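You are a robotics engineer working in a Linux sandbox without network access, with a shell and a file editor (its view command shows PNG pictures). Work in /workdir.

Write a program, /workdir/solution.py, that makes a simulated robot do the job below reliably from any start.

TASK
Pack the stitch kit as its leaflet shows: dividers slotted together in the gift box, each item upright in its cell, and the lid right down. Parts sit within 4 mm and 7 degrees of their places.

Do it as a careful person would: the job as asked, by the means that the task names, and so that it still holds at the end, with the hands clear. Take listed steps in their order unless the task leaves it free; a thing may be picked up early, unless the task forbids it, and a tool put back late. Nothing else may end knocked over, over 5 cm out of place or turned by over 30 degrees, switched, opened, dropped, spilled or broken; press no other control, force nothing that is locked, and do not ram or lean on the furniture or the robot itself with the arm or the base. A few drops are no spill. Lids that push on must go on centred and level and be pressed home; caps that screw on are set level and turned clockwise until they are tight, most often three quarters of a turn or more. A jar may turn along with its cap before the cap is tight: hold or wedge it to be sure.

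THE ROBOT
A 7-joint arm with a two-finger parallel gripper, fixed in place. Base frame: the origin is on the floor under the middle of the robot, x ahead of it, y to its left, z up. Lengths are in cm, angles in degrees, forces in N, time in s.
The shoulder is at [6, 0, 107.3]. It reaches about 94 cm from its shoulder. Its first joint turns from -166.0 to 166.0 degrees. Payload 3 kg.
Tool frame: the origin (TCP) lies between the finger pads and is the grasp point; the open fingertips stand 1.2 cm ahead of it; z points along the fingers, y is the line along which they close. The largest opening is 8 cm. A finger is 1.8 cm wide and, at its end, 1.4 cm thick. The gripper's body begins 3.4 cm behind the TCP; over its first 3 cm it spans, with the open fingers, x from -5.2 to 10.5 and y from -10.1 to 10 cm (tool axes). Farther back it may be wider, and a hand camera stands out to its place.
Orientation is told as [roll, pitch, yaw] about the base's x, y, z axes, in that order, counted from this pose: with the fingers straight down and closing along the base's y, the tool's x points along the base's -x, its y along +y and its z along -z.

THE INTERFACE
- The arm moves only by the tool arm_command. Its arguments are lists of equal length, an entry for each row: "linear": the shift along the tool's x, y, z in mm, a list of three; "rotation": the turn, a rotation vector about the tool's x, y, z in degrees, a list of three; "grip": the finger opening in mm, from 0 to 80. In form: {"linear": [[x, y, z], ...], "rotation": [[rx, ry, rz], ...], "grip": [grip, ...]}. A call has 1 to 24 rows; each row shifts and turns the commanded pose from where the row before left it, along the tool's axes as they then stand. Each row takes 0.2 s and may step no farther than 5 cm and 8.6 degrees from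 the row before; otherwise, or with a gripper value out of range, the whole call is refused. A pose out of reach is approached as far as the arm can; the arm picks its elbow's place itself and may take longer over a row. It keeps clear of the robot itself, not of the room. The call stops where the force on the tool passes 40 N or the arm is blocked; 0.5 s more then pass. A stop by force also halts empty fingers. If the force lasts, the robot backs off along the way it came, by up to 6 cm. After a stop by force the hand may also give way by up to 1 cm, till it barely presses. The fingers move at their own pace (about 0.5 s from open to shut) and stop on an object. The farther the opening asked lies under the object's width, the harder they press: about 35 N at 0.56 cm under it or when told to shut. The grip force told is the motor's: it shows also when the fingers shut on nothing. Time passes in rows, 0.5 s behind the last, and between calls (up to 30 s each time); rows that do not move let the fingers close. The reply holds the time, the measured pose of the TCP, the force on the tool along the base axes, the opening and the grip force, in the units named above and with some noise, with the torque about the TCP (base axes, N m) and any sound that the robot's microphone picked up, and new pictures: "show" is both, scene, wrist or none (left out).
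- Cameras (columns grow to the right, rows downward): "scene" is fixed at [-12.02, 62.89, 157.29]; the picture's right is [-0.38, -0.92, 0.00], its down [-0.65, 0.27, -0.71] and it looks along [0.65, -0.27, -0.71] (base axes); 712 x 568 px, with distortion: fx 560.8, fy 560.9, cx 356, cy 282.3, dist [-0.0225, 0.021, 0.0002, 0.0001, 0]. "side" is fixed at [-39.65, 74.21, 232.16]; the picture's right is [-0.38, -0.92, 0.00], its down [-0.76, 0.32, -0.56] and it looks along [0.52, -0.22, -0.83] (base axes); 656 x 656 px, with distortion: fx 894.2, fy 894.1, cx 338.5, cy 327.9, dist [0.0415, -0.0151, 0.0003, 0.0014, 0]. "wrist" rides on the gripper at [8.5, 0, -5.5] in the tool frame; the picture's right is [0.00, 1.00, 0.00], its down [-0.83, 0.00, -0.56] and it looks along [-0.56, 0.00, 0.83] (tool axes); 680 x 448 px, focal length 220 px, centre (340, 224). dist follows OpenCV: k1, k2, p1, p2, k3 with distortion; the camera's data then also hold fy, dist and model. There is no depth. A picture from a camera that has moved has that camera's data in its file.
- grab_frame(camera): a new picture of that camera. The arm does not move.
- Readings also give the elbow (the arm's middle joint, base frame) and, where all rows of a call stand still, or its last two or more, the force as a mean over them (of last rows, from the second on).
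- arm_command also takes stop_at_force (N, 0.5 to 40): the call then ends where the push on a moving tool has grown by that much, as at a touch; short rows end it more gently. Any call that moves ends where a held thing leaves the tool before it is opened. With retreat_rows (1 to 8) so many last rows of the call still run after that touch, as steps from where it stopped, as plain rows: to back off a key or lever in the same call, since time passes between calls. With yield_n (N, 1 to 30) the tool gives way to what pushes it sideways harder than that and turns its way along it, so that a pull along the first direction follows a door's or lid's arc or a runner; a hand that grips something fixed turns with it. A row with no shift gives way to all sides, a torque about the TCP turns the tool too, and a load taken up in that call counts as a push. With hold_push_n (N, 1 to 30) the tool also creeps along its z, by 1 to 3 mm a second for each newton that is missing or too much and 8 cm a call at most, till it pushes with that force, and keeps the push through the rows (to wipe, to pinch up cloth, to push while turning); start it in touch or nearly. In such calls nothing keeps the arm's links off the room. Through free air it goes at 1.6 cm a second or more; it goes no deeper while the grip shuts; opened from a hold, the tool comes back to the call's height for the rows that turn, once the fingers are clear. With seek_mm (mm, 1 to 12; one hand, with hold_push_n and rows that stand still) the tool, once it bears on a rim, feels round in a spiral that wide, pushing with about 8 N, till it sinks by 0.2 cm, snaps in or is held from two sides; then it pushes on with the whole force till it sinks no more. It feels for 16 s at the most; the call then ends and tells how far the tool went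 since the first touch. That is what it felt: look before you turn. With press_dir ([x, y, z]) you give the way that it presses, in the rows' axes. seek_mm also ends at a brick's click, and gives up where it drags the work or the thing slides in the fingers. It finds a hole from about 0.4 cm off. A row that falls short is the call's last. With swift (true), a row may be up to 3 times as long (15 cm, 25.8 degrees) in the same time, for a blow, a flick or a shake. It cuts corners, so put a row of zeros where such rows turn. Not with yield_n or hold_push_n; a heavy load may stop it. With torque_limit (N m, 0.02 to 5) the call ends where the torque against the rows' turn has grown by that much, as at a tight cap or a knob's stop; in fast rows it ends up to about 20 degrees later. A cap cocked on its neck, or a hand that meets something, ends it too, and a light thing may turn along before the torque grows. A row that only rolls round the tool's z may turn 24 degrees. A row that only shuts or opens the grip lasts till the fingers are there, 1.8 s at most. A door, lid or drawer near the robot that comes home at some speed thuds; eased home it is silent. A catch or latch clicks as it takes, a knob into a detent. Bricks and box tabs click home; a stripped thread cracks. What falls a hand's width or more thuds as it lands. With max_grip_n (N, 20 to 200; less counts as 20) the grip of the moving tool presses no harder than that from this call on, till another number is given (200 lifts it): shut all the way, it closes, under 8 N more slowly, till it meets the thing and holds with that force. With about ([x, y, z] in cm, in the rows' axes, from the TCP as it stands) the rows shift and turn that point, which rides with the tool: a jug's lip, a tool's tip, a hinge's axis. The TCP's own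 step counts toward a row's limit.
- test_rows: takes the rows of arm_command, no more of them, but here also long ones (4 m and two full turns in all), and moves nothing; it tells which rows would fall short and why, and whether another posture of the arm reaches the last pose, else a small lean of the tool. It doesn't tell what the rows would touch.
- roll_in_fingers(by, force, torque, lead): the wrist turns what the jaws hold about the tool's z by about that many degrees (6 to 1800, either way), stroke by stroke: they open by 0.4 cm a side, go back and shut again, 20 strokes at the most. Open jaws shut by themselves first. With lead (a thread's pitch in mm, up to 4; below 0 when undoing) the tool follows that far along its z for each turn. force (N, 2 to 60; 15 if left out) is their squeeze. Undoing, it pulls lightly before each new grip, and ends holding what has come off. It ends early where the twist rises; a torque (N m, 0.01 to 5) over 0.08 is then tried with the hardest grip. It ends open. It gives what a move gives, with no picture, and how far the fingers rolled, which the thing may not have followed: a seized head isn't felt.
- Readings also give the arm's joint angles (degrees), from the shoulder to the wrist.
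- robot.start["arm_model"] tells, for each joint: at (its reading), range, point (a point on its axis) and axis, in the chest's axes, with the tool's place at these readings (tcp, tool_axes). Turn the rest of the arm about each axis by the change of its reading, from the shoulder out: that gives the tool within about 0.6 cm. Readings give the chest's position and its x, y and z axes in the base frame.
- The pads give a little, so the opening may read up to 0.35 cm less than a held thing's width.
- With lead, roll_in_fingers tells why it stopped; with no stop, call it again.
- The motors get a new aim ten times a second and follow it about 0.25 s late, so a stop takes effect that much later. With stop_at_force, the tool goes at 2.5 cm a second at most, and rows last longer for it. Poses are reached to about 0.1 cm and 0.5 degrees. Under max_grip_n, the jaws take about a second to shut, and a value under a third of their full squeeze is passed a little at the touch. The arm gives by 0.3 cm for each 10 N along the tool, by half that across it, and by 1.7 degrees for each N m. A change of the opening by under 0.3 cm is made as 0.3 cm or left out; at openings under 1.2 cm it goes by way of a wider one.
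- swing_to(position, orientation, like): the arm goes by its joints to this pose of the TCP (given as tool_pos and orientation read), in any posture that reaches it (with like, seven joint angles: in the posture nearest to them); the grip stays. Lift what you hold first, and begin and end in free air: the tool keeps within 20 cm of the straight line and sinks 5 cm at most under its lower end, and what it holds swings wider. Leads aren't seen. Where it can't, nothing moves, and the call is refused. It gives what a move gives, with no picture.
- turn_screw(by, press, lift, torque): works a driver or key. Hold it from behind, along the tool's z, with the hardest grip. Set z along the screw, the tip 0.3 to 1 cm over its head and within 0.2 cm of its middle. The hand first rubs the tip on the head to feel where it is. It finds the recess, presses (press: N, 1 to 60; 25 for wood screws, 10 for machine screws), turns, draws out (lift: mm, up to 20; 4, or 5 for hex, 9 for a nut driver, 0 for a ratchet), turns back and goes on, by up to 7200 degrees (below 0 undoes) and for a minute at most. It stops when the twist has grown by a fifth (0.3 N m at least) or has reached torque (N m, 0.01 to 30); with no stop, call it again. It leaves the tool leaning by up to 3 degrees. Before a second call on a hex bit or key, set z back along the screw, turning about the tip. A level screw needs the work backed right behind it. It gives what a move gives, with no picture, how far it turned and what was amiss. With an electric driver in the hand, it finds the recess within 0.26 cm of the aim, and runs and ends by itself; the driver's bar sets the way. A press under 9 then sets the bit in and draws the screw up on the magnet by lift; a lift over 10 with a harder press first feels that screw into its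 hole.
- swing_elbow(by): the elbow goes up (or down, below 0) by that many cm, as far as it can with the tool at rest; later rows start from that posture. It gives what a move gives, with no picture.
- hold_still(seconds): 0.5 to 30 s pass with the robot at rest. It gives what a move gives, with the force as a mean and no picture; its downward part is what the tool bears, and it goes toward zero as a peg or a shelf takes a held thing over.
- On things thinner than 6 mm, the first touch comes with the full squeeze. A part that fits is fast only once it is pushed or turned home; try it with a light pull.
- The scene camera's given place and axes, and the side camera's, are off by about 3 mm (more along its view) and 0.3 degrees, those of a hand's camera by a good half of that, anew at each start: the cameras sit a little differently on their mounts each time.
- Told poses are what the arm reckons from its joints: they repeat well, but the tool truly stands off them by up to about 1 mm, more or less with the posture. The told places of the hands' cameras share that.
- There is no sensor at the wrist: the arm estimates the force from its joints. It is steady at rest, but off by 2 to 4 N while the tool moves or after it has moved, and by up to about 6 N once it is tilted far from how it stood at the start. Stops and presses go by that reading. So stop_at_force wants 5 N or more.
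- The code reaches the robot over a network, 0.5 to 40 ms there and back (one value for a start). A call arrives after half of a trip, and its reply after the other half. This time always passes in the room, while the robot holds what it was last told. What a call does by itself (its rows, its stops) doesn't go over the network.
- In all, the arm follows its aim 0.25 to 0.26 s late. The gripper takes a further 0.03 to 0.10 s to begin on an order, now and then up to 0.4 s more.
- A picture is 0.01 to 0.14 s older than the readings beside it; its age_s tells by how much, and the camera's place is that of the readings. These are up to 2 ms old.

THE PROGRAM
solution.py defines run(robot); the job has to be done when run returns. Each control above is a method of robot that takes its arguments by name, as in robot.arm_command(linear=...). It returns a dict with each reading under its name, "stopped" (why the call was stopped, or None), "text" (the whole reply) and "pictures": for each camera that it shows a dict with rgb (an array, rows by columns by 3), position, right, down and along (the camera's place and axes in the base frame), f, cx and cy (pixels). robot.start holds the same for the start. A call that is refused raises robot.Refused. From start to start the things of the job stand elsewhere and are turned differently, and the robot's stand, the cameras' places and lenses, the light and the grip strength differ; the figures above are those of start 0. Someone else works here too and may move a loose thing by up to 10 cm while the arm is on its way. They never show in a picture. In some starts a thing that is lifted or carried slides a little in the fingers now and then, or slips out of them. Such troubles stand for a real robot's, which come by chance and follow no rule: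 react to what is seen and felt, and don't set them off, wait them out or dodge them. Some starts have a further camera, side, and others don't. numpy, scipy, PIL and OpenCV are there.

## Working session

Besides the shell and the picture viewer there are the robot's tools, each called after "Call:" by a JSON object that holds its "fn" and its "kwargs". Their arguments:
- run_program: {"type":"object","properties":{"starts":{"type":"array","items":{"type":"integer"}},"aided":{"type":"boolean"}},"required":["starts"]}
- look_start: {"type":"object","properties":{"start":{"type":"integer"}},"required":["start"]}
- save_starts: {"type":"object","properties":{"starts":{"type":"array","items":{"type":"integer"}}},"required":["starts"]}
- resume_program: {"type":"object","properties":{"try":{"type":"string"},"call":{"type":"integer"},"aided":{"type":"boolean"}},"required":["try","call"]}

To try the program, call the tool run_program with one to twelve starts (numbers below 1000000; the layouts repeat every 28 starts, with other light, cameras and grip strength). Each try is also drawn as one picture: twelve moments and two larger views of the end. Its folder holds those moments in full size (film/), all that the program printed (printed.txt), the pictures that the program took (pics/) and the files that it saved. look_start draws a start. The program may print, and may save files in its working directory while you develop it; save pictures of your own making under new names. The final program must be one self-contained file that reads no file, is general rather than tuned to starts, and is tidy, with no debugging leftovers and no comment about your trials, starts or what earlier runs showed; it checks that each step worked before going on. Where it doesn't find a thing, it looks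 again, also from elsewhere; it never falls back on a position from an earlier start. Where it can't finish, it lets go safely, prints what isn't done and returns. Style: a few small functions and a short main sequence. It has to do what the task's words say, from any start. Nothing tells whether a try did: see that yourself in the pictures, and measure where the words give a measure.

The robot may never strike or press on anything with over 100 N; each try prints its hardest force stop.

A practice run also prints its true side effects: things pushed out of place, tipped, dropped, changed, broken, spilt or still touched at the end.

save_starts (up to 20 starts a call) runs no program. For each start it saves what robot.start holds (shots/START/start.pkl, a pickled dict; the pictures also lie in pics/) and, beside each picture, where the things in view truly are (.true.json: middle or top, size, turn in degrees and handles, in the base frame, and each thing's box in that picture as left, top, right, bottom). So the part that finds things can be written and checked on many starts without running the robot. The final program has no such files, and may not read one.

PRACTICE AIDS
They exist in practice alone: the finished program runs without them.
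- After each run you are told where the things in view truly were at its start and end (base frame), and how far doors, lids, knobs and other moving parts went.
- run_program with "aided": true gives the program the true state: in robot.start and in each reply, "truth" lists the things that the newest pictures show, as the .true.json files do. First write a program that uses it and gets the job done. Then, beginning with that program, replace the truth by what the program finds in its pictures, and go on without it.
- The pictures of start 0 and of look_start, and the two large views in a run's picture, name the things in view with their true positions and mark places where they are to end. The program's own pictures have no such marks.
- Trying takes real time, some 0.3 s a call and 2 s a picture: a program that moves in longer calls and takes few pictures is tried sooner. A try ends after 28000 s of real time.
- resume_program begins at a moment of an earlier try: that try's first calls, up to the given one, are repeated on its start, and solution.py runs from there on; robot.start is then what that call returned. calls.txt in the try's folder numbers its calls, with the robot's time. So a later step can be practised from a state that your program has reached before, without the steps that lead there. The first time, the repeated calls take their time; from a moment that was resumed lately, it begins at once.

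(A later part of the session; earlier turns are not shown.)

Call:
{"fn": "run_program", "kwargs": {"starts": [96,97,98,99,100,101,102,103,104,105,110,116], "aided": true}}

```text
start 96: the program ran to its end; ended at 653 s after 272 calls; force stops 0; side effects: none; picture: runs/036_start96/film.png
truly, at the start (base frame, cm): teal gift box middle [66.8, 38.5, 77.2], turned -45.0 degrees; long divider middle [57.0, 28.5, 76.4], turned -44.0 degrees; short divider middle [72.7, 19.5, 76.4], turned 46.0 degrees; short divider middle [76.4, 15.8, 76.4], turned 46.0 degrees; short divider middle [80.1, 12.2, 76.4], turned 46.0 degrees; short divider middle [83.8, 8.6, 76.4], turned 46.0 degrees; red thread spool middle [66.4, 27.3, 76.8], turned 126.0 degrees; yellow thread spool middle [40.3, 56.5, 76.8], turned 172.0 degrees; green thread spool middle [59.5, 58.4, 76.8], turned 85.0 degrees; blue thread spool middle [47.1, 45.4, 76.8], turned 72.0 degrees; purple thread spool middle [28.5, 53.7, 76.8], turned -141.0 degrees; black thread spool middle [51.0, 67.8, 76.8], turned 164.0 degrees; pink bead pot middle [36.4, 63.0, 76.7], turned -9.0 degrees; brass thimble middle [53.7, 51.2, 76.0], turned -139.0 degrees; orange tape measure middle [43.5, 49.9, 75.7], turned 107.0 degrees; silver pin tin middle [39.3, 42.9, 75.7], turned -159.0 degrees
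truly, at the end (base frame, cm): teal gift box middle [66.6, 38.0, 77.2], turned -45.0 degrees; long divider middle [66.7, 38.0, 76.8], turned -45.0 degrees; short divider middle [71.2, 33.5, 76.8], turned 45.0 degrees; short divider middle [68.2, 36.5, 76.8], turned 45.0 degrees; short divider middle [65.1, 39.5, 76.8], turned 45.0 degrees; short divider middle [62.1, 42.5, 76.8], turned 45.0 degrees; red thread spool middle [62.5, 46.2, 77.2], turned 142.0 degrees; yellow thread spool middle [65.6, 43.1, 77.2], turned 157.0 degrees; green thread spool middle [68.6, 40.0, 77.2], turned 85.0 degrees; blue thread spool middle [71.7, 36.9, 77.2], turned 74.0 degrees; purple thread spool middle [74.7, 33.8, 77.2], turned -139.0 degrees; black thread spool middle [70.9, 29.8, 77.2], turned 149.0 degrees; pink bead pot middle [58.7, 42.2, 77.1], turned -24.0 degrees; brass thimble middle [64.8, 36.0, 76.4], turned -138.0 degrees; orange tape measure middle [67.9, 33.0, 76.1], turned 92.0 degrees; silver pin tin middle [61.7, 39.0, 76.1], turned -164.0 degrees
The kit is packed.

start 97: the program ran to its end; ended at 659 s after 263 calls; force stops 0; side effects: none; picture: runs/036_start97/film.png
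truly, at the start (base frame, cm): teal gift box middle [63.3, 35.0, 77.2], turned -45.0 degrees; long divider middle [53.4, 25.1, 76.4], turned -45.0 degrees; short divider middle [68.9, 15.9, 76.4], turned 45.0 degrees; short divider middle [72.6, 12.2, 76.4], turned 45.0 degrees; short divider middle [76.3, 8.5, 76.4], turned 45.0 degrees; short divider middle [79.9, 4.8, 76.4], turned 45.0 degrees; red thread spool middle [50.0, 68.1, 76.8], turned 165.0 degrees; yellow thread spool middle [53.3, 57.3, 76.8], turned -86.0 degrees; green thread spool middle [39.7, 53.5, 76.8], turned 164.0 degrees; blue thread spool middle [44.0, 63.9, 76.8], turned 43.0 degrees; purple thread spool middle [23.1, 51.1, 76.8], turned -114.0 degrees; black thread spool middle [78.9, 37.3, 76.8], turned 122.0 degrees; pink bead pot middle [34.7, 39.7, 76.7], turned -141.0 degrees; brass thimble middle [39.9, 32.1, 76.0], turned 165.0 degrees; orange tape measure middle [35.9, 59.7, 75.7], turned -161.0 degrees; silver pin tin middle [52.0, 49.0, 75.7], turned -82.0 degrees
truly, at the end (base frame, cm): teal gift box middle [63.2, 35.3, 77.2], turned -46.0 degrees; long divider middle [63.2, 35.3, 76.8], turned -46.0 degrees; short divider middle [58.8, 40.0, 76.8], turned 45.0 degrees; short divider middle [67.8, 30.6, 76.8], turned 44.0 degrees; short divider middle [61.8, 36.8, 76.8], turned 44.0 degrees; short divider middle [64.7, 33.8, 76.8], turned 44.0 degrees; red thread spool middle [59.2, 43.5, 77.2], turned 147.0 degrees; yellow thread spool middle [62.2, 40.3, 77.2], turned -87.0 degrees; green thread spool middle [65.1, 37.2, 77.2], turned 148.0 degrees; blue thread spool middle [68.3, 34.1, 77.2], turned 25.0 degrees; purple thread spool middle [71.3, 31.0, 77.2],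 turned -144.0 degrees; black thread spool middle [67.3, 27.2, 77.2], turned 137.0 degrees; pink bead pot middle [55.3, 39.7, 77.1], turned -156.0 degrees; brass thimble middle [61.2, 33.4, 76.4], turned 165.0 degrees; orange tape measure middle [64.3, 30.4, 76.1], turned -177.0 degrees; silver pin tin middle [58.2, 36.4, 76.1], turned -83.0 degrees
The kit is packed.

start 98: the program ran to its end; ended at 600 s after 244 calls; force stops 0; side effects: none; picture: runs/036_start98/film.png
truly, at the start (base frame, cm): teal gift box middle [63.3, 35.0, 77.2], turned -45.0 degrees; long divider middle [53.7, 25.5, 76.4], turned -45.0 degrees; short divider middle [69.3, 16.3, 76.4], turned 45.0 degrees; short divider middle [73.0, 12.6, 76.4], turned 45.0 degrees; short divider middle [76.7, 8.9, 76.4], turned 45.0 degrees; short divider middle [80.3, 5.2, 76.4], turned 45.0 degrees; red thread spool middle [34.4, 39.5, 76.8], turned -31.0 degrees; yellow thread spool middle [22.9, 55.8, 75.4], turned -139.0 degrees; green thread spool middle [38.4, 59.9, 76.8], turned 20.0 degrees; blue thread spool middle [31.6, 53.0, 76.8], turned 94.0 degrees; purple thread spool middle [37.5, 43.0, 76.8], turned 121.0 degrees; black thread spool middle [28.8, 45.1, 76.8], turned -47.0 degrees; pink bead pot middle [60.7, 26.0, 76.7], turned -120.0 degrees; brass thimble middle [45.4, 36.2, 76.0], turned 83.0 degrees; orange tape measure middle [46.8, 65.3, 75.7], turned -129.0 degrees; silver pin tin middle [54.4, 65.6, 75.7], turned -51.0 degrees
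truly, at the end (base frame, cm): teal gift box middle [63.3, 35.0, 77.2], turned -46.0 degrees; long divider middle [63.2, 35.0, 76.8], turned -46.0 degrees; short divider middle [64.7, 33.5, 76.8], turned 45.0 degrees; short divider middle [67.8, 30.4, 76.8], turned 45.0 degrees; short divider middle [61.8, 36.5, 76.8], turned 45.0 degrees; short divider middle [58.8, 39.7, 76.8], turned 45.0 degrees; red thread spool middle [59.3, 43.2, 77.2], turned -47.0 degrees; yellow thread spool middle [62.3, 40.0, 77.2], turned 106.0 degrees; green thread spool middle [65.2, 37.0, 77.2], turned 6.0 degrees; blue thread spool middle [68.2, 33.8, 77.2], turned 79.0 degrees; purple thread spool middle [71.3, 30.8, 77.2], turned 107.0 degrees; black thread spool middle [67.4, 26.8, 77.2], turned -62.0 degrees; pink bead pot middle [55.4, 39.2, 77.1], turned -105.0 degrees; brass thimble middle [61.3, 33.1, 76.4], turned 83.0 degrees; orange tape measure middle [64.3, 30.1, 76.1], turned -143.0 degrees; silver pin tin middle [58.2, 36.0, 76.1], turned -66.0 degrees
The kit is packed.

start 99: the program ran to its end; ended at 557 s after 232 calls; force stops 0; side effects: none; picture: runs/036_start99/film.png
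truly, at the start (base frame, cm): teal gift box middle [56.2, 27.9, 77.2], turned -45.0 degrees; long divider middle [46.7, 18.4, 76.4], turned -45.0 degrees; short divider middle [62.2, 9.2, 76.4], turned 45.0 degrees; short divider middle [65.9, 5.5, 76.4], turned 45.0 degrees; short divider middle [69.6, 1.8, 76.4], turned 45.0 degrees; short divider middle [73.3, -1.8, 76.4], turned 45.0 degrees; red thread spool middle [31.7, 53.4, 76.8], turned 32.0 degrees; yellow thread spool middle [24.8, 40.1, 76.8], turned 55.0 degrees; green thread spool middle [49.8, 53.3, 76.8], turned 33.0 degrees; blue thread spool middle [42.5, 59.6, 76.8], turned -73.0 degrees; purple thread spool middle [41.3, 53.0, 76.8], turned 141.0 degrees; black thread spool middle [22.0, 49.4, 76.8], turned -124.0 degrees; pink bead pot middle [45.5, 25.0, 76.7], turned -6.0 degrees; brass thimble middle [32.5, 44.6, 76.0], turned -62.0 degrees; orange tape measure middle [25.2, 31.2, 75.4], turned 119.0 degrees; silver pin tin middle [45.0, 49.8, 75.7], turned 151.0 degrees
truly, at the end (base frame, cm): teal gift box middle [56.4, 28.1, 77.2], turned -45.0 degrees; long divider middle [56.4, 28.1, 76.8], turned -45.0 degrees; short divider middle [57.9, 26.7, 76.8], turned 45.0 degrees; short divider middle [51.8, 32.7, 76.8], turned 45.0 degrees; short divider middle [54.8, 29.6, 76.8], turned 45.0 degrees; short divider middle [60.9, 23.6, 76.8], turned 45.0 degrees; red thread spool middle [52.4, 36.2, 77.2], turned 16.0 degrees; yellow thread spool middle [55.4, 33.0, 77.2], turned 39.0 degrees; green thread spool middle [58.3, 30.1, 77.2], turned 33.0 degrees; blue thread spool middle [61.5, 27.0, 77.2], turned -88.0 degrees; purple thread spool middle [64.4, 24.0, 77.2], turned 126.0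 degrees; black thread spool middle [60.5, 20.1, 77.2], turned -154.0 degrees; pink bead pot middle [48.4, 32.2, 77.1], turned 9.0 degrees; brass thimble middle [54.4, 26.1, 76.4], turned -77.0 degrees; orange tape measure middle [57.5, 23.1, 76.1], turned 118.0 degrees; silver pin tin middle [51.4, 29.2, 76.1], turned 150.0 degrees
The kit is packed.

start 100: the program ran to its end; ended at 586 s after 242 calls; force stops 0; side effects: none; picture: runs/036_start100/film.png
truly, at the start (base frame, cm): teal gift box middle [49.1, 42.1, 77.2], turned -45.0 degrees; long divider middle [39.6, 32.5, 76.4], turned -45.0 degrees; short divider middle [55.2, 23.3, 76.4], turned 45.0 degrees; short divider middle [58.8, 19.7, 76.4], turned 45.0 degrees; short divider middle [62.5, 16.0, 76.4], turned 45.0 degrees; short divider middle [66.2, 12.3, 76.4], turned 45.0 degrees; red thread spool middle [15.8, 50.1, 76.8], turned -98.0 degrees; yellow thread spool middle [32.8, 33.7, 76.8], turned -35.0 degrees; green thread spool middle [26.5, 55.2, 76.8], turned -22.0 degrees; blue thread spool middle [37.8, 42.5, 76.8], turned -117.0 degrees; purple thread spool middle [25.5, 42.7, 76.8], turned -147.0 degrees; black thread spool middle [19.7, 68.4, 76.8], turned -58.0 degrees; pink bead pot middle [50.6, 29.3, 76.7], turned -107.0 degrees; brass thimble middle [47.5, 33.0, 76.0], turned 52.0 degrees; orange tape measure middle [9.9, 58.1, 75.7], turned 54.0 degrees; silver pin tin middle [13.9, 63.2, 75.7], turned -108.0 degrees
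truly, at the end (base frame, cm): teal gift box middle [49.3, 42.1, 77.2], turned -45.0 degrees; long divider middle [49.3, 42.1, 76.8], turned -45.0 degrees; short divider middle [44.7, 46.7, 76.8], turned 45.0 degrees; short divider middle [53.8, 37.6, 76.8], turned 45.0 degrees; short divider middle [50.8, 40.6, 76.8], turned 45.0 degrees; short divider middle [47.8, 43.6, 76.8], turned 45.0 degrees; red thread spool middle [45.2, 50.2, 77.2], turned -128.0 degrees; yellow thread spool middle [48.2, 47.1, 77.2], turned -35.0 degrees; green thread spool middle [51.2, 44.0, 77.2], turned -51.0 degrees; blue thread spool middle [54.2, 40.9, 77.2], turned -118.0 degrees; purple thread spool middle [57.3, 37.9, 77.2], turned -137.0 degrees; black thread spool middle [53.4, 34.0, 77.2], turned -87.0 degrees; pink bead pot middle [41.3, 46.3, 77.1], turned -92.0 degrees; brass thimble middle [47.3, 40.2, 76.4], turned 53.0 degrees; orange tape measure middle [50.4, 37.1, 76.1], turned 9.0 degrees; silver pin tin middle [44.3, 43.2, 76.1], turned -153.0 degrees
The kit is packed.

start 101: the program ran to its end; ended at 583 s after 244 calls; force stops 0; side effects: none; picture: runs/036_start101/film.png
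truly, at the start (base frame, cm): teal gift box middle [63.3, 27.9, 77.2], turned -45.0 degrees; long divider middle [53.7, 18.4, 76.4], turned -45.0 degrees; short divider middle [69.3, 9.2, 76.4], turned 45.0 degrees; short divider middle [73.0, 5.5, 76.4], turned 45.0 degrees; short divider middle [76.7, 1.8, 76.4], turned 45.0 degrees; short divider middle [80.3, -1.8, 76.4], turned 45.0 degrees; red thread spool middle [35.3, 38.4, 76.8], turned -46.0 degrees; yellow thread spool middle [44.5, 60.5, 76.8], turned -126.0 degrees; green thread spool middle [28.7, 41.6, 76.8], turned 92.0 degrees; blue thread spool middle [60.5, 19.5, 76.8], turned 43.0 degrees; purple thread spool middle [47.2, 41.4, 76.8], turned -178.0 degrees; black thread spool middle [41.7, 56.7, 76.8], turned -141.0 degrees; pink bead pot middle [59.2, 49.0, 76.7], turned -128.0 degrees; brass thimble middle [49.0, 18.9, 76.0], turned -142.0 degrees; orange tape measure middle [37.0, 53.0, 75.7], turned -81.0 degrees; silver pin tin middle [32.0, 49.4, 75.7], turned 171.0 degrees
truly, at the end (base frame, cm): teal gift box middle [63.4, 28.1, 77.2], turned -45.0 degrees; long divider middle [63.5, 28.1, 76.8], turned -45.0 degrees; short divider middle [59.0, 32.8, 76.8], turned 45.0 degrees; short divider middle [68.0, 23.6, 76.8], turned 44.0 degrees; short divider middle [62.0, 29.7, 76.8], turned 45.0 degrees; short divider middle [65.0, 26.6, 76.8], turned 45.0 degrees; red thread spool middle [59.4, 36.3, 77.2], turned -60.0 degrees; yellow thread spool middle [62.4, 33.3, 77.2], turned -141.0 degrees; green thread spool middle [65.5, 30.0, 77.2], turned 77.0 degrees; blue thread spool middle [68.5, 27.0, 77.2], turned 59.0 degrees; purple thread spool middle [71.5, 24.0, 77.2],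 turned -177.0 degrees; black thread spool middle [67.6, 20.1, 77.2], turned -156.0 degrees; pink bead pot middle [55.5, 32.4, 77.1], turned -128.0 degrees; brass thimble middle [61.5, 26.2, 76.4], turned -126.0 degrees; orange tape measure middle [64.5, 23.2, 76.1], turned -96.0 degrees; silver pin tin middle [58.5, 29.2, 76.1], turned 157.0 degrees
The kit is packed.

start 102: the program ran to its end; ended at 693 s after 280 calls; force stops 0; side effects: none; picture: runs/036_start102/film.png
truly, at the start (base frame, cm): teal gift box middle [52.7, 31.5, 77.2], turned -45.0 degrees; long divider middle [43.1, 21.9, 76.4], turned -45.0 degrees; short divider middle [58.7, 12.7, 76.4], turned 45.0 degrees; short divider middle [62.4, 9.1, 76.4], turned 45.0 degrees; short divider middle [66.0, 5.4, 76.4], turned 45.0 degrees; short divider middle [69.7, 1.7, 76.4], turned 45.0 degrees; red thread spool middle [45.1, 65.9, 75.4], turned -39.0 degrees; yellow thread spool middle [25.4, 58.9, 76.8], turned 157.0 degrees; green thread spool middle [21.6, 43.6, 76.8], turned -80.0 degrees; blue thread spool middle [19.9, 53.4, 76.8], turned 27.0 degrees; purple thread spool middle [40.5, 55.4, 76.8], turned -180.0 degrees; black thread spool middle [41.2, 46.9, 76.8], turned 3.0 degrees; pink bead pot middle [35.9, 24.0, 76.7], turned 51.0 degrees; brass thimble middle [37.3, 63.2, 76.0], turned -147.0 degrees; orange tape measure middle [36.2, 43.3, 75.7], turned 53.0 degrees; silver pin tin middle [30.5, 36.9, 75.7], turned 149.0 degrees
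truly, at the end (base frame, cm): teal gift box middle [52.8, 31.4, 77.2], turned -45.0 degrees; long divider middle [52.8, 31.4, 76.8], turned -45.0 degrees; short divider middle [54.3, 29.9, 76.8], turned 45.0 degrees; short divider middle [57.4, 26.9, 76.8], turned 45.0 degrees; short divider middle [51.3, 32.9, 76.8], turned 45.0 degrees; short divider middle [48.3, 35.9, 76.8], turned 45.0 degrees; red thread spool middle [48.6, 39.4, 77.2], turned 80.0 degrees; yellow thread spool middle [51.9, 36.3, 77.2], turned 127.0 degrees; green thread spool middle [54.9, 33.3, 77.2], turned -110.0 degrees; blue thread spool middle [57.9, 30.3, 77.2], turned 6.0 degrees; purple thread spool middle [60.9, 27.2, 77.2], turned 165.0 degrees; black thread spool middle [56.9, 23.2, 77.2], turned -12.0 degrees; pink bead pot middle [44.8, 35.4, 77.1], turned 52.0 degrees; brass thimble middle [50.8, 29.4, 76.4], turned -153.0 degrees; orange tape measure middle [54.0, 26.4, 76.1], turned 38.0 degrees; silver pin tin middle [47.9, 32.5, 76.1], turned 134.0 degrees
The kit is packed.

start 103: the program ran to its end; ended at 590 s after 239 calls; force stops 0; side effects: none; picture: runs/036_start103/film.png
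truly, at the start (base frame, cm): teal gift box middle [49.2, 35.0, 77.2], turned -45.0 degrees; long divider middle [39.6, 25.4, 76.4], turned -45.0 degrees; short divider middle [55.2, 16.3, 76.4], turned 45.0 degrees; short divider middle [58.8, 12.6, 76.4], turned 45.0 degrees; short divider middle [62.5, 8.9, 76.4], turned 45.0 degrees; short divider middle [66.2, 5.2, 76.4], turned 45.0 degrees; red thread spool middle [36.4, 56.5, 76.8], turned 180.0 degrees; yellow thread spool middle [25.0, 35.8, 76.8], turned 134.0 degrees; green thread spool middle [13.6, 55.0, 76.8], turned -45.0 degrees; blue thread spool middle [31.7, 39.7, 76.8], turned 164.0 degrees; purple thread spool middle [38.6, 50.8, 76.8], turned 164.0 degrees; black thread spool middle [26.7, 44.7, 76.8], turned 42.0 degrees; pink bead pot middle [41.4, 29.7, 76.7], turned -137.0 degrees; brass thimble middle [29.5, 57.9, 76.0], turned 56.0 degrees; orange tape measure middle [39.3, 64.6, 75.7], turned 134.0 degrees; silver pin tin middle [12.6, 46.1, 75.7], turned 135.0 degrees
truly, at the end (base frame, cm): teal gift box middle [49.3, 35.1, 77.2], turned -45.0 degrees; long divider middle [49.4, 35.1, 76.8], turned -45.0 degrees; short divider middle [44.8, 39.7, 76.8], turned 45.0 degrees; short divider middle [53.8, 30.5, 76.8], turned 44.0 degrees; short divider middle [47.8, 36.6, 76.8], turned 45.0 degrees; short divider middle [50.9, 33.6, 76.8], turned 45.0 degrees; red thread spool middle [45.2, 43.1, 77.2], turned 165.0 degrees; yellow thread spool middle [48.2, 40.0, 77.2], turned 119.0 degrees; green thread spool middle [51.3, 37.0, 77.2], turned -90.0 degrees; blue thread spool middle [54.4, 34.0, 77.2], turned 148.0 degrees; purple thread spool middle [57.3, 31.0, 77.2], turned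 149.0 degrees; black thread spool middle [53.4, 27.1, 77.2], turned 33.0 degrees; pink bead pot middle [41.3, 39.4, 77.1], turned -137.0 degrees; brass thimble middle [47.3, 33.2, 76.4], turned 27.0 degrees; orange tape measure middle [50.3, 30.1, 76.1], turned 123.0 degrees; silver pin tin middle [44.3, 36.2, 76.1], turned 104.0 degrees
The kit is packed.

start 104: the program ran to its end; ended at 552 s after 231 calls; force stops 0; side effects: none; picture: runs/036_start104/film.png
truly, at the start (base frame, cm): teal gift box middle [56.2, 35.0, 77.2], turned -45.0 degrees; long divider middle [46.7, 25.4, 76.4], turned -45.0 degrees; short divider middle [62.2, 16.3, 76.4], turned 45.0 degrees; short divider middle [65.9, 12.6, 76.4], turned 45.0 degrees; short divider middle [69.6, 8.9, 76.4], turned 45.0 degrees; short divider middle [73.3, 5.2, 76.4], turned 45.0 degrees; red thread spool middle [29.9, 63.9, 76.8], turned -131.0 degrees; yellow thread spool middle [41.3, 47.5, 76.8], turned 12.0 degrees; green thread spool middle [40.5, 61.2, 76.8], turned -109.0 degrees; blue thread spool middle [40.1, 25.9, 76.8], turned -122.0 degrees; purple thread spool middle [34.5, 34.8, 76.8], turned 63.0 degrees; black thread spool middle [26.1, 57.2, 76.8], turned -80.0 degrees; pink bead pot middle [43.9, 66.8, 76.7], turned -44.0 degrees; brass thimble middle [49.6, 29.8, 76.0], turned 60.0 degrees; orange tape measure middle [21.9, 46.7, 75.7], turned 87.0 degrees; silver pin tin middle [46.9, 59.7, 75.7], turned 52.0 degrees
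truly, at the end (base frame, cm): teal gift box middle [56.3, 35.0, 77.2], turned -45.0 degrees; long divider middle [56.3, 35.0, 76.8], turned -45.0 degrees; short divider middle [57.8, 33.4, 76.8], turned 45.0 degrees; short divider middle [60.9, 30.3, 76.8], turned 45.0 degrees; short divider middle [54.9, 36.4, 76.8], turned 45.0 degrees; short divider middle [51.8, 39.6, 76.8], turned 45.0 degrees; red thread spool middle [52.2, 43.0, 77.2], turned -161.0 degrees; yellow thread spool middle [55.3, 40.0, 77.2], turned -3.0 degrees; green thread spool middle [58.2, 37.0, 77.2], turned -124.0 degrees; blue thread spool middle [61.2, 34.0, 77.2], turned -106.0 degrees; purple thread spool middle [64.4, 30.8, 77.2], turned 62.0 degrees; black thread spool middle [60.4, 26.9, 77.2], turned -110.0 degrees; pink bead pot middle [48.3, 39.1, 77.1], turned -59.0 degrees; brass thimble middle [54.3, 33.1, 76.4], turned 75.0 degrees; orange tape measure middle [57.4, 30.1, 76.1], turned 58.0 degrees; silver pin tin middle [51.3, 36.1, 76.1], turned 37.0 degrees
The kit is packed.

start 105: the program ran to its end; ended at 574 s after 234 calls; force stops 0; side effects: none; picture: runs/036_start105/film.png
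truly, at the start (base frame, cm): teal gift box middle [52.7, 38.5, 77.2], turned -45.0 degrees; long divider middle [43.1, 29.0, 76.4], turned -45.0 degrees; short divider middle [58.7, 19.8, 76.4], turned 45.0 degrees; short divider middle [62.4, 16.1, 76.4], turned 45.0 degrees; short divider middle [66.0, 12.4, 76.4], turned 45.0 degrees; short divider middle [69.7, 8.8, 76.4], turned 45.0 degrees; red thread spool middle [36.9, 28.3, 76.8], turned 40.0 degrees; yellow thread spool middle [24.4, 44.6, 76.8], turned 12.0 degrees; green thread spool middle [19.0, 59.0, 76.8], turned 120.0 degrees; blue thread spool middle [28.2, 64.5, 76.8], turned 153.0 degrees; purple thread spool middle [35.8, 54.2, 76.8], turned -70.0 degrees; black thread spool middle [43.6, 66.7, 76.8], turned 179.0 degrees; pink bead pot middle [37.8, 68.4, 76.7], turned 150.0 degrees; brass thimble middle [30.2, 53.5, 76.0], turned -110.0 degrees; orange tape measure middle [14.9, 54.7, 75.7], turned 112.0 degrees; silver pin tin middle [25.3, 69.2, 75.4], turned 35.0 degrees
truly, at the end (base frame, cm): teal gift box middle [52.8, 38.7, 77.2], turned -45.0 degrees; long divider middle [52.9, 38.7, 76.8], turned -46.0 degrees; short divider middle [54.4, 37.2, 76.8], turned 45.0 degrees; short divider middle [57.4, 34.1, 76.8], turned 44.0 degrees; short divider middle [51.4, 40.3, 76.8], turned 44.0 degrees; short divider middle [48.4, 43.3, 76.8], turned 45.0 degrees; red thread spool middle [48.8, 46.7, 77.2], turned 40.0 degrees; yellow thread spool middle [51.8, 43.7, 77.2], turned -17.0 degrees; green thread spool middle [54.8, 40.6, 77.2], turned 90.0 degrees; blue thread spool middle [57.8, 37.6, 77.2], turned 123.0 degrees; purple thread spool middle [60.8, 34.5, 77.2], turned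 -85.0 degrees; black thread spool middle [57.0, 30.5, 77.2], turned 164.0 degrees; pink bead pot middle [44.9, 43.0, 77.1], turned 135.0 degrees; brass thimble middle [50.9, 36.8, 76.4], turned -124.0 degrees; orange tape measure middle [53.9, 33.7, 76.1], turned 82.0 degrees; silver pin tin middle [47.8, 39.7, 76.1], turned -57.0 degrees
The kit is packed.

start 110: the program ran to its end; ended at 644 s after 273 calls; force stops 0; side effects: none; picture: runs/036_start110/film.png
truly, at the start (base frame, cm): teal gift box middle [63.3, 35.0, 77.2], turned -45.0 degrees; long divider middle [53.7, 25.5, 76.4], turned -45.0 degrees; short divider middle [69.3, 16.3, 76.4], turned 45.0 degrees; short divider middle [73.0, 12.6, 76.4], turned 45.0 degrees; short divider middle [76.7, 8.9, 76.4], turned 45.0 degrees; short divider middle [80.3, 5.2, 76.4], turned 45.0 degrees; red thread spool middle [50.9, 58.0, 76.8], turned -102.0 degrees; yellow thread spool middle [57.4, 59.0, 76.8], turned -14.0 degrees; green thread spool middle [39.5, 33.2, 76.8], turned -43.0 degrees; blue thread spool middle [29.1, 61.6, 75.4], turned 39.0 degrees; purple thread spool middle [56.8, 52.5, 76.8], turned -120.0 degrees; black thread spool middle [52.8, 32.8, 76.8], turned 96.0 degrees; pink bead pot middle [35.9, 68.9, 75.5], turned 47.0 degrees; brass thimble middle [27.6, 51.8, 76.0], turned 83.0 degrees; orange tape measure middle [35.4, 45.4, 75.7], turned -114.0 degrees; silver pin tin middle [47.7, 62.3, 75.7], turned -63.0 degrees
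truly, at the end (base frame, cm): teal gift box middle [63.0, 35.0, 77.2], turned -45.0 degrees; long divider middle [62.9, 35.0, 76.8], turned -45.0 degrees; short divider middle [64.4, 33.5, 76.8], turned 45.0 degrees; short divider middle [67.5, 30.4, 76.8], turned 45.0 degrees; short divider middle [61.4, 36.5, 76.8], turned 45.0 degrees; short divider middle [58.4, 39.6, 76.8], turned 45.0 degrees; red thread spool middle [58.9, 43.1, 77.2], turned -102.0 degrees; yellow thread spool middle [62.0, 39.9, 77.2], turned -13.0 degrees; green thread spool middle [65.0, 37.0, 77.2], turned -43.0 degrees; blue thread spool middle [67.9, 34.0, 77.2], turned 2.0 degrees; purple thread spool middle [71.0, 30.8, 77.2], turned -120.0 degrees; black thread spool middle [67.2, 26.9, 77.2], turned 111.0 degrees; pink bead pot middle [55.0, 39.2, 77.1], turned -156.0 degrees; brass thimble middle [61.1, 33.1, 76.4], turned 68.0 degrees; orange tape measure middle [64.1, 30.1, 76.1], turned -129.0 degrees; silver pin tin middle [58.0, 36.0, 76.1], turned -78.0 degrees
The kit is packed.

start 116: the program ran to its end; ended at 697 s after 286 calls; force stops 0; side effects: none; picture: runs/036_start116/film.png
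truly, at the start (base frame, cm): teal gift box middle [63.3, 27.9, 77.2], turned -45.0 degrees; long divider middle [53.7, 18.4, 76.4], turned -45.0 degrees; short divider middle [69.3, 9.2, 76.4], turned 45.0 degrees; short divider middle [73.0, 5.5, 76.4], turned 45.0 degrees; short divider middle [76.7, 1.8, 76.4], turned 45.0 degrees; short divider middle [80.3, -1.8, 76.4], turned 45.0 degrees; red thread spool middle [56.9, 60.3, 75.4], turned -43.0 degrees; yellow thread spool middle [40.2, 55.6, 76.8], turned -72.0 degrees; green thread spool middle [58.8, 48.8, 76.8], turned 157.0 degrees; blue thread spool middle [68.4, 13.4, 76.8], turned 147.0 degrees; purple thread spool middle [26.9, 45.4, 76.8], turned -138.0 degrees; black thread spool middle [43.4, 51.5, 76.8], turned -7.0 degrees; pink bead pot middle [48.4, 55.4, 76.7], turned -14.0 degrees; brass thimble middle [46.6, 32.5, 76.0], turned -32.0 degrees; orange tape measure middle [41.5, 40.5, 75.7], turned -160.0 degrees; silver pin tin middle [32.7, 46.7, 75.7], turned -172.0 degrees
truly, at the end (base frame, cm): teal gift box middle [63.5, 28.1, 77.2], turned -45.0 degrees; long divider middle [63.6, 28.1, 76.8], turned -45.0 degrees; short divider middle [68.2, 23.6, 76.8], turned 45.0 degrees; short divider middle [59.0, 32.7, 76.8], turned 45.0 degrees; short divider middle [62.1, 29.7, 76.8], turned 45.0 degrees; short divider middle [65.1, 26.6, 76.8], turned 45.0 degrees; red thread spool middle [59.4, 36.2, 77.2], turned -17.0 degrees; yellow thread spool middle [62.5, 33.1, 77.2], turned -72.0 degrees; green thread spool middle [65.5, 30.0, 77.2], turned 157.0 degrees; blue thread spool middle [68.6, 27.0, 77.2], turned 147.0 degrees; purple thread spool middle [71.6, 23.9, 77.2],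 turned -153.0 degrees; black thread spool middle [67.7, 20.1, 77.2], turned -22.0 degrees; pink bead pot middle [55.5, 32.3, 77.1], turned -30.0 degrees; brass thimble middle [61.6, 26.2, 76.4], turned -31.0 degrees; orange tape measure middle [64.7, 23.1, 76.1], turned -159.0 degrees; silver pin tin middle [58.6, 29.3, 76.1], turned 173.0 degrees
The kit is packed.
```

```bash
cd /workdir && cat mk.sh && ls src && wc -l src/*.py && export OMP_NUM_THREADS=1 OPENBLAS_NUM_THREADS=1 && python3 fin.py 036 | tail -40
```

```text
#!/bin/bash
cd /workdir; cat src/*.py > final.py; if [ "$1" = final ]; then sed -e '/^ *note(.*)$/d' final.py > solution.py; else cat final.py dev_tail.py > solution.py; fi
10_geom.py
20_parts.py
30_view.py
40_bench.py
50_arm.py
60_moves.py
70_job.py
  102 src/10_geom.py
  287 src/20_parts.py
  240 src/30_view.py
  181 src/40_bench.py
  143 src/50_arm.py
  296 src/60_moves.py
  412 src/70_job.py
 1661 total
036_start100 15 parts; worst [(0.13, 'blue spool'), (0.09, 'short divider3'), (0.08, 'bead pot')] tilt 0 yaw 0
036_start101 15 parts; worst [(0.24, 'yellow spool'), (0.22, 'red spool'), (0.21, 'short divider0')] tilt 0 yaw 1.0
036_start102 15 parts; worst [(0.21, 'yellow spool'), (0.18, 'black spool'), (0.16, 'green spool')] tilt 0 yaw 0
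036_start103 15 parts; worst [(0.17, 'bead pot'), (0.11, 'blue spool'), (0.11, 'tape measure')] tilt 0 yaw 1.0
036_start104 15 parts; worst [(0.17, 'short divider1'), (0.14, 'short divider3'), (0.13, 'blue spool')] tilt 0 yaw 0.0
036_start105 15 parts; worst [(0.21, 'bead pot'), (0.19, 'black spool'), (0.17, 'short divider0')] tilt 0 yaw 1.0
036_start110 15 parts; worst [(0.13, 'yellow spool'), (0.13, 'blue spool'), (0.12, 'short divider2')] tilt 0 yaw 0
036_start116 15 parts; worst [(0.15, 'short divider3'), (0.14, 'short divider1'), (0.14, 'pin tin')] tilt 0 yaw 0.0
036_start96 15 parts; worst [(0.24, 'black spool'), (0.21, 'tape measure'), (0.18, 'red spool')] tilt 0 yaw 0
036_start97 15 parts; worst [(0.15, 'purple spool'), (0.15, 'tape measure'), (0.14, 'bead pot')] tilt 0 yaw 1.0
036_start98 15 parts; worst [(0.23, 'pin tin'), (0.15, 'black spool'), (0.12, 'green spool')] tilt 0 yaw 1.0
036_start99 15 parts; worst [(0.16, 'red spool'), (0.13, 'yellow spool'), (0.12, 'short divider2')] tilt 0 yaw 0
```

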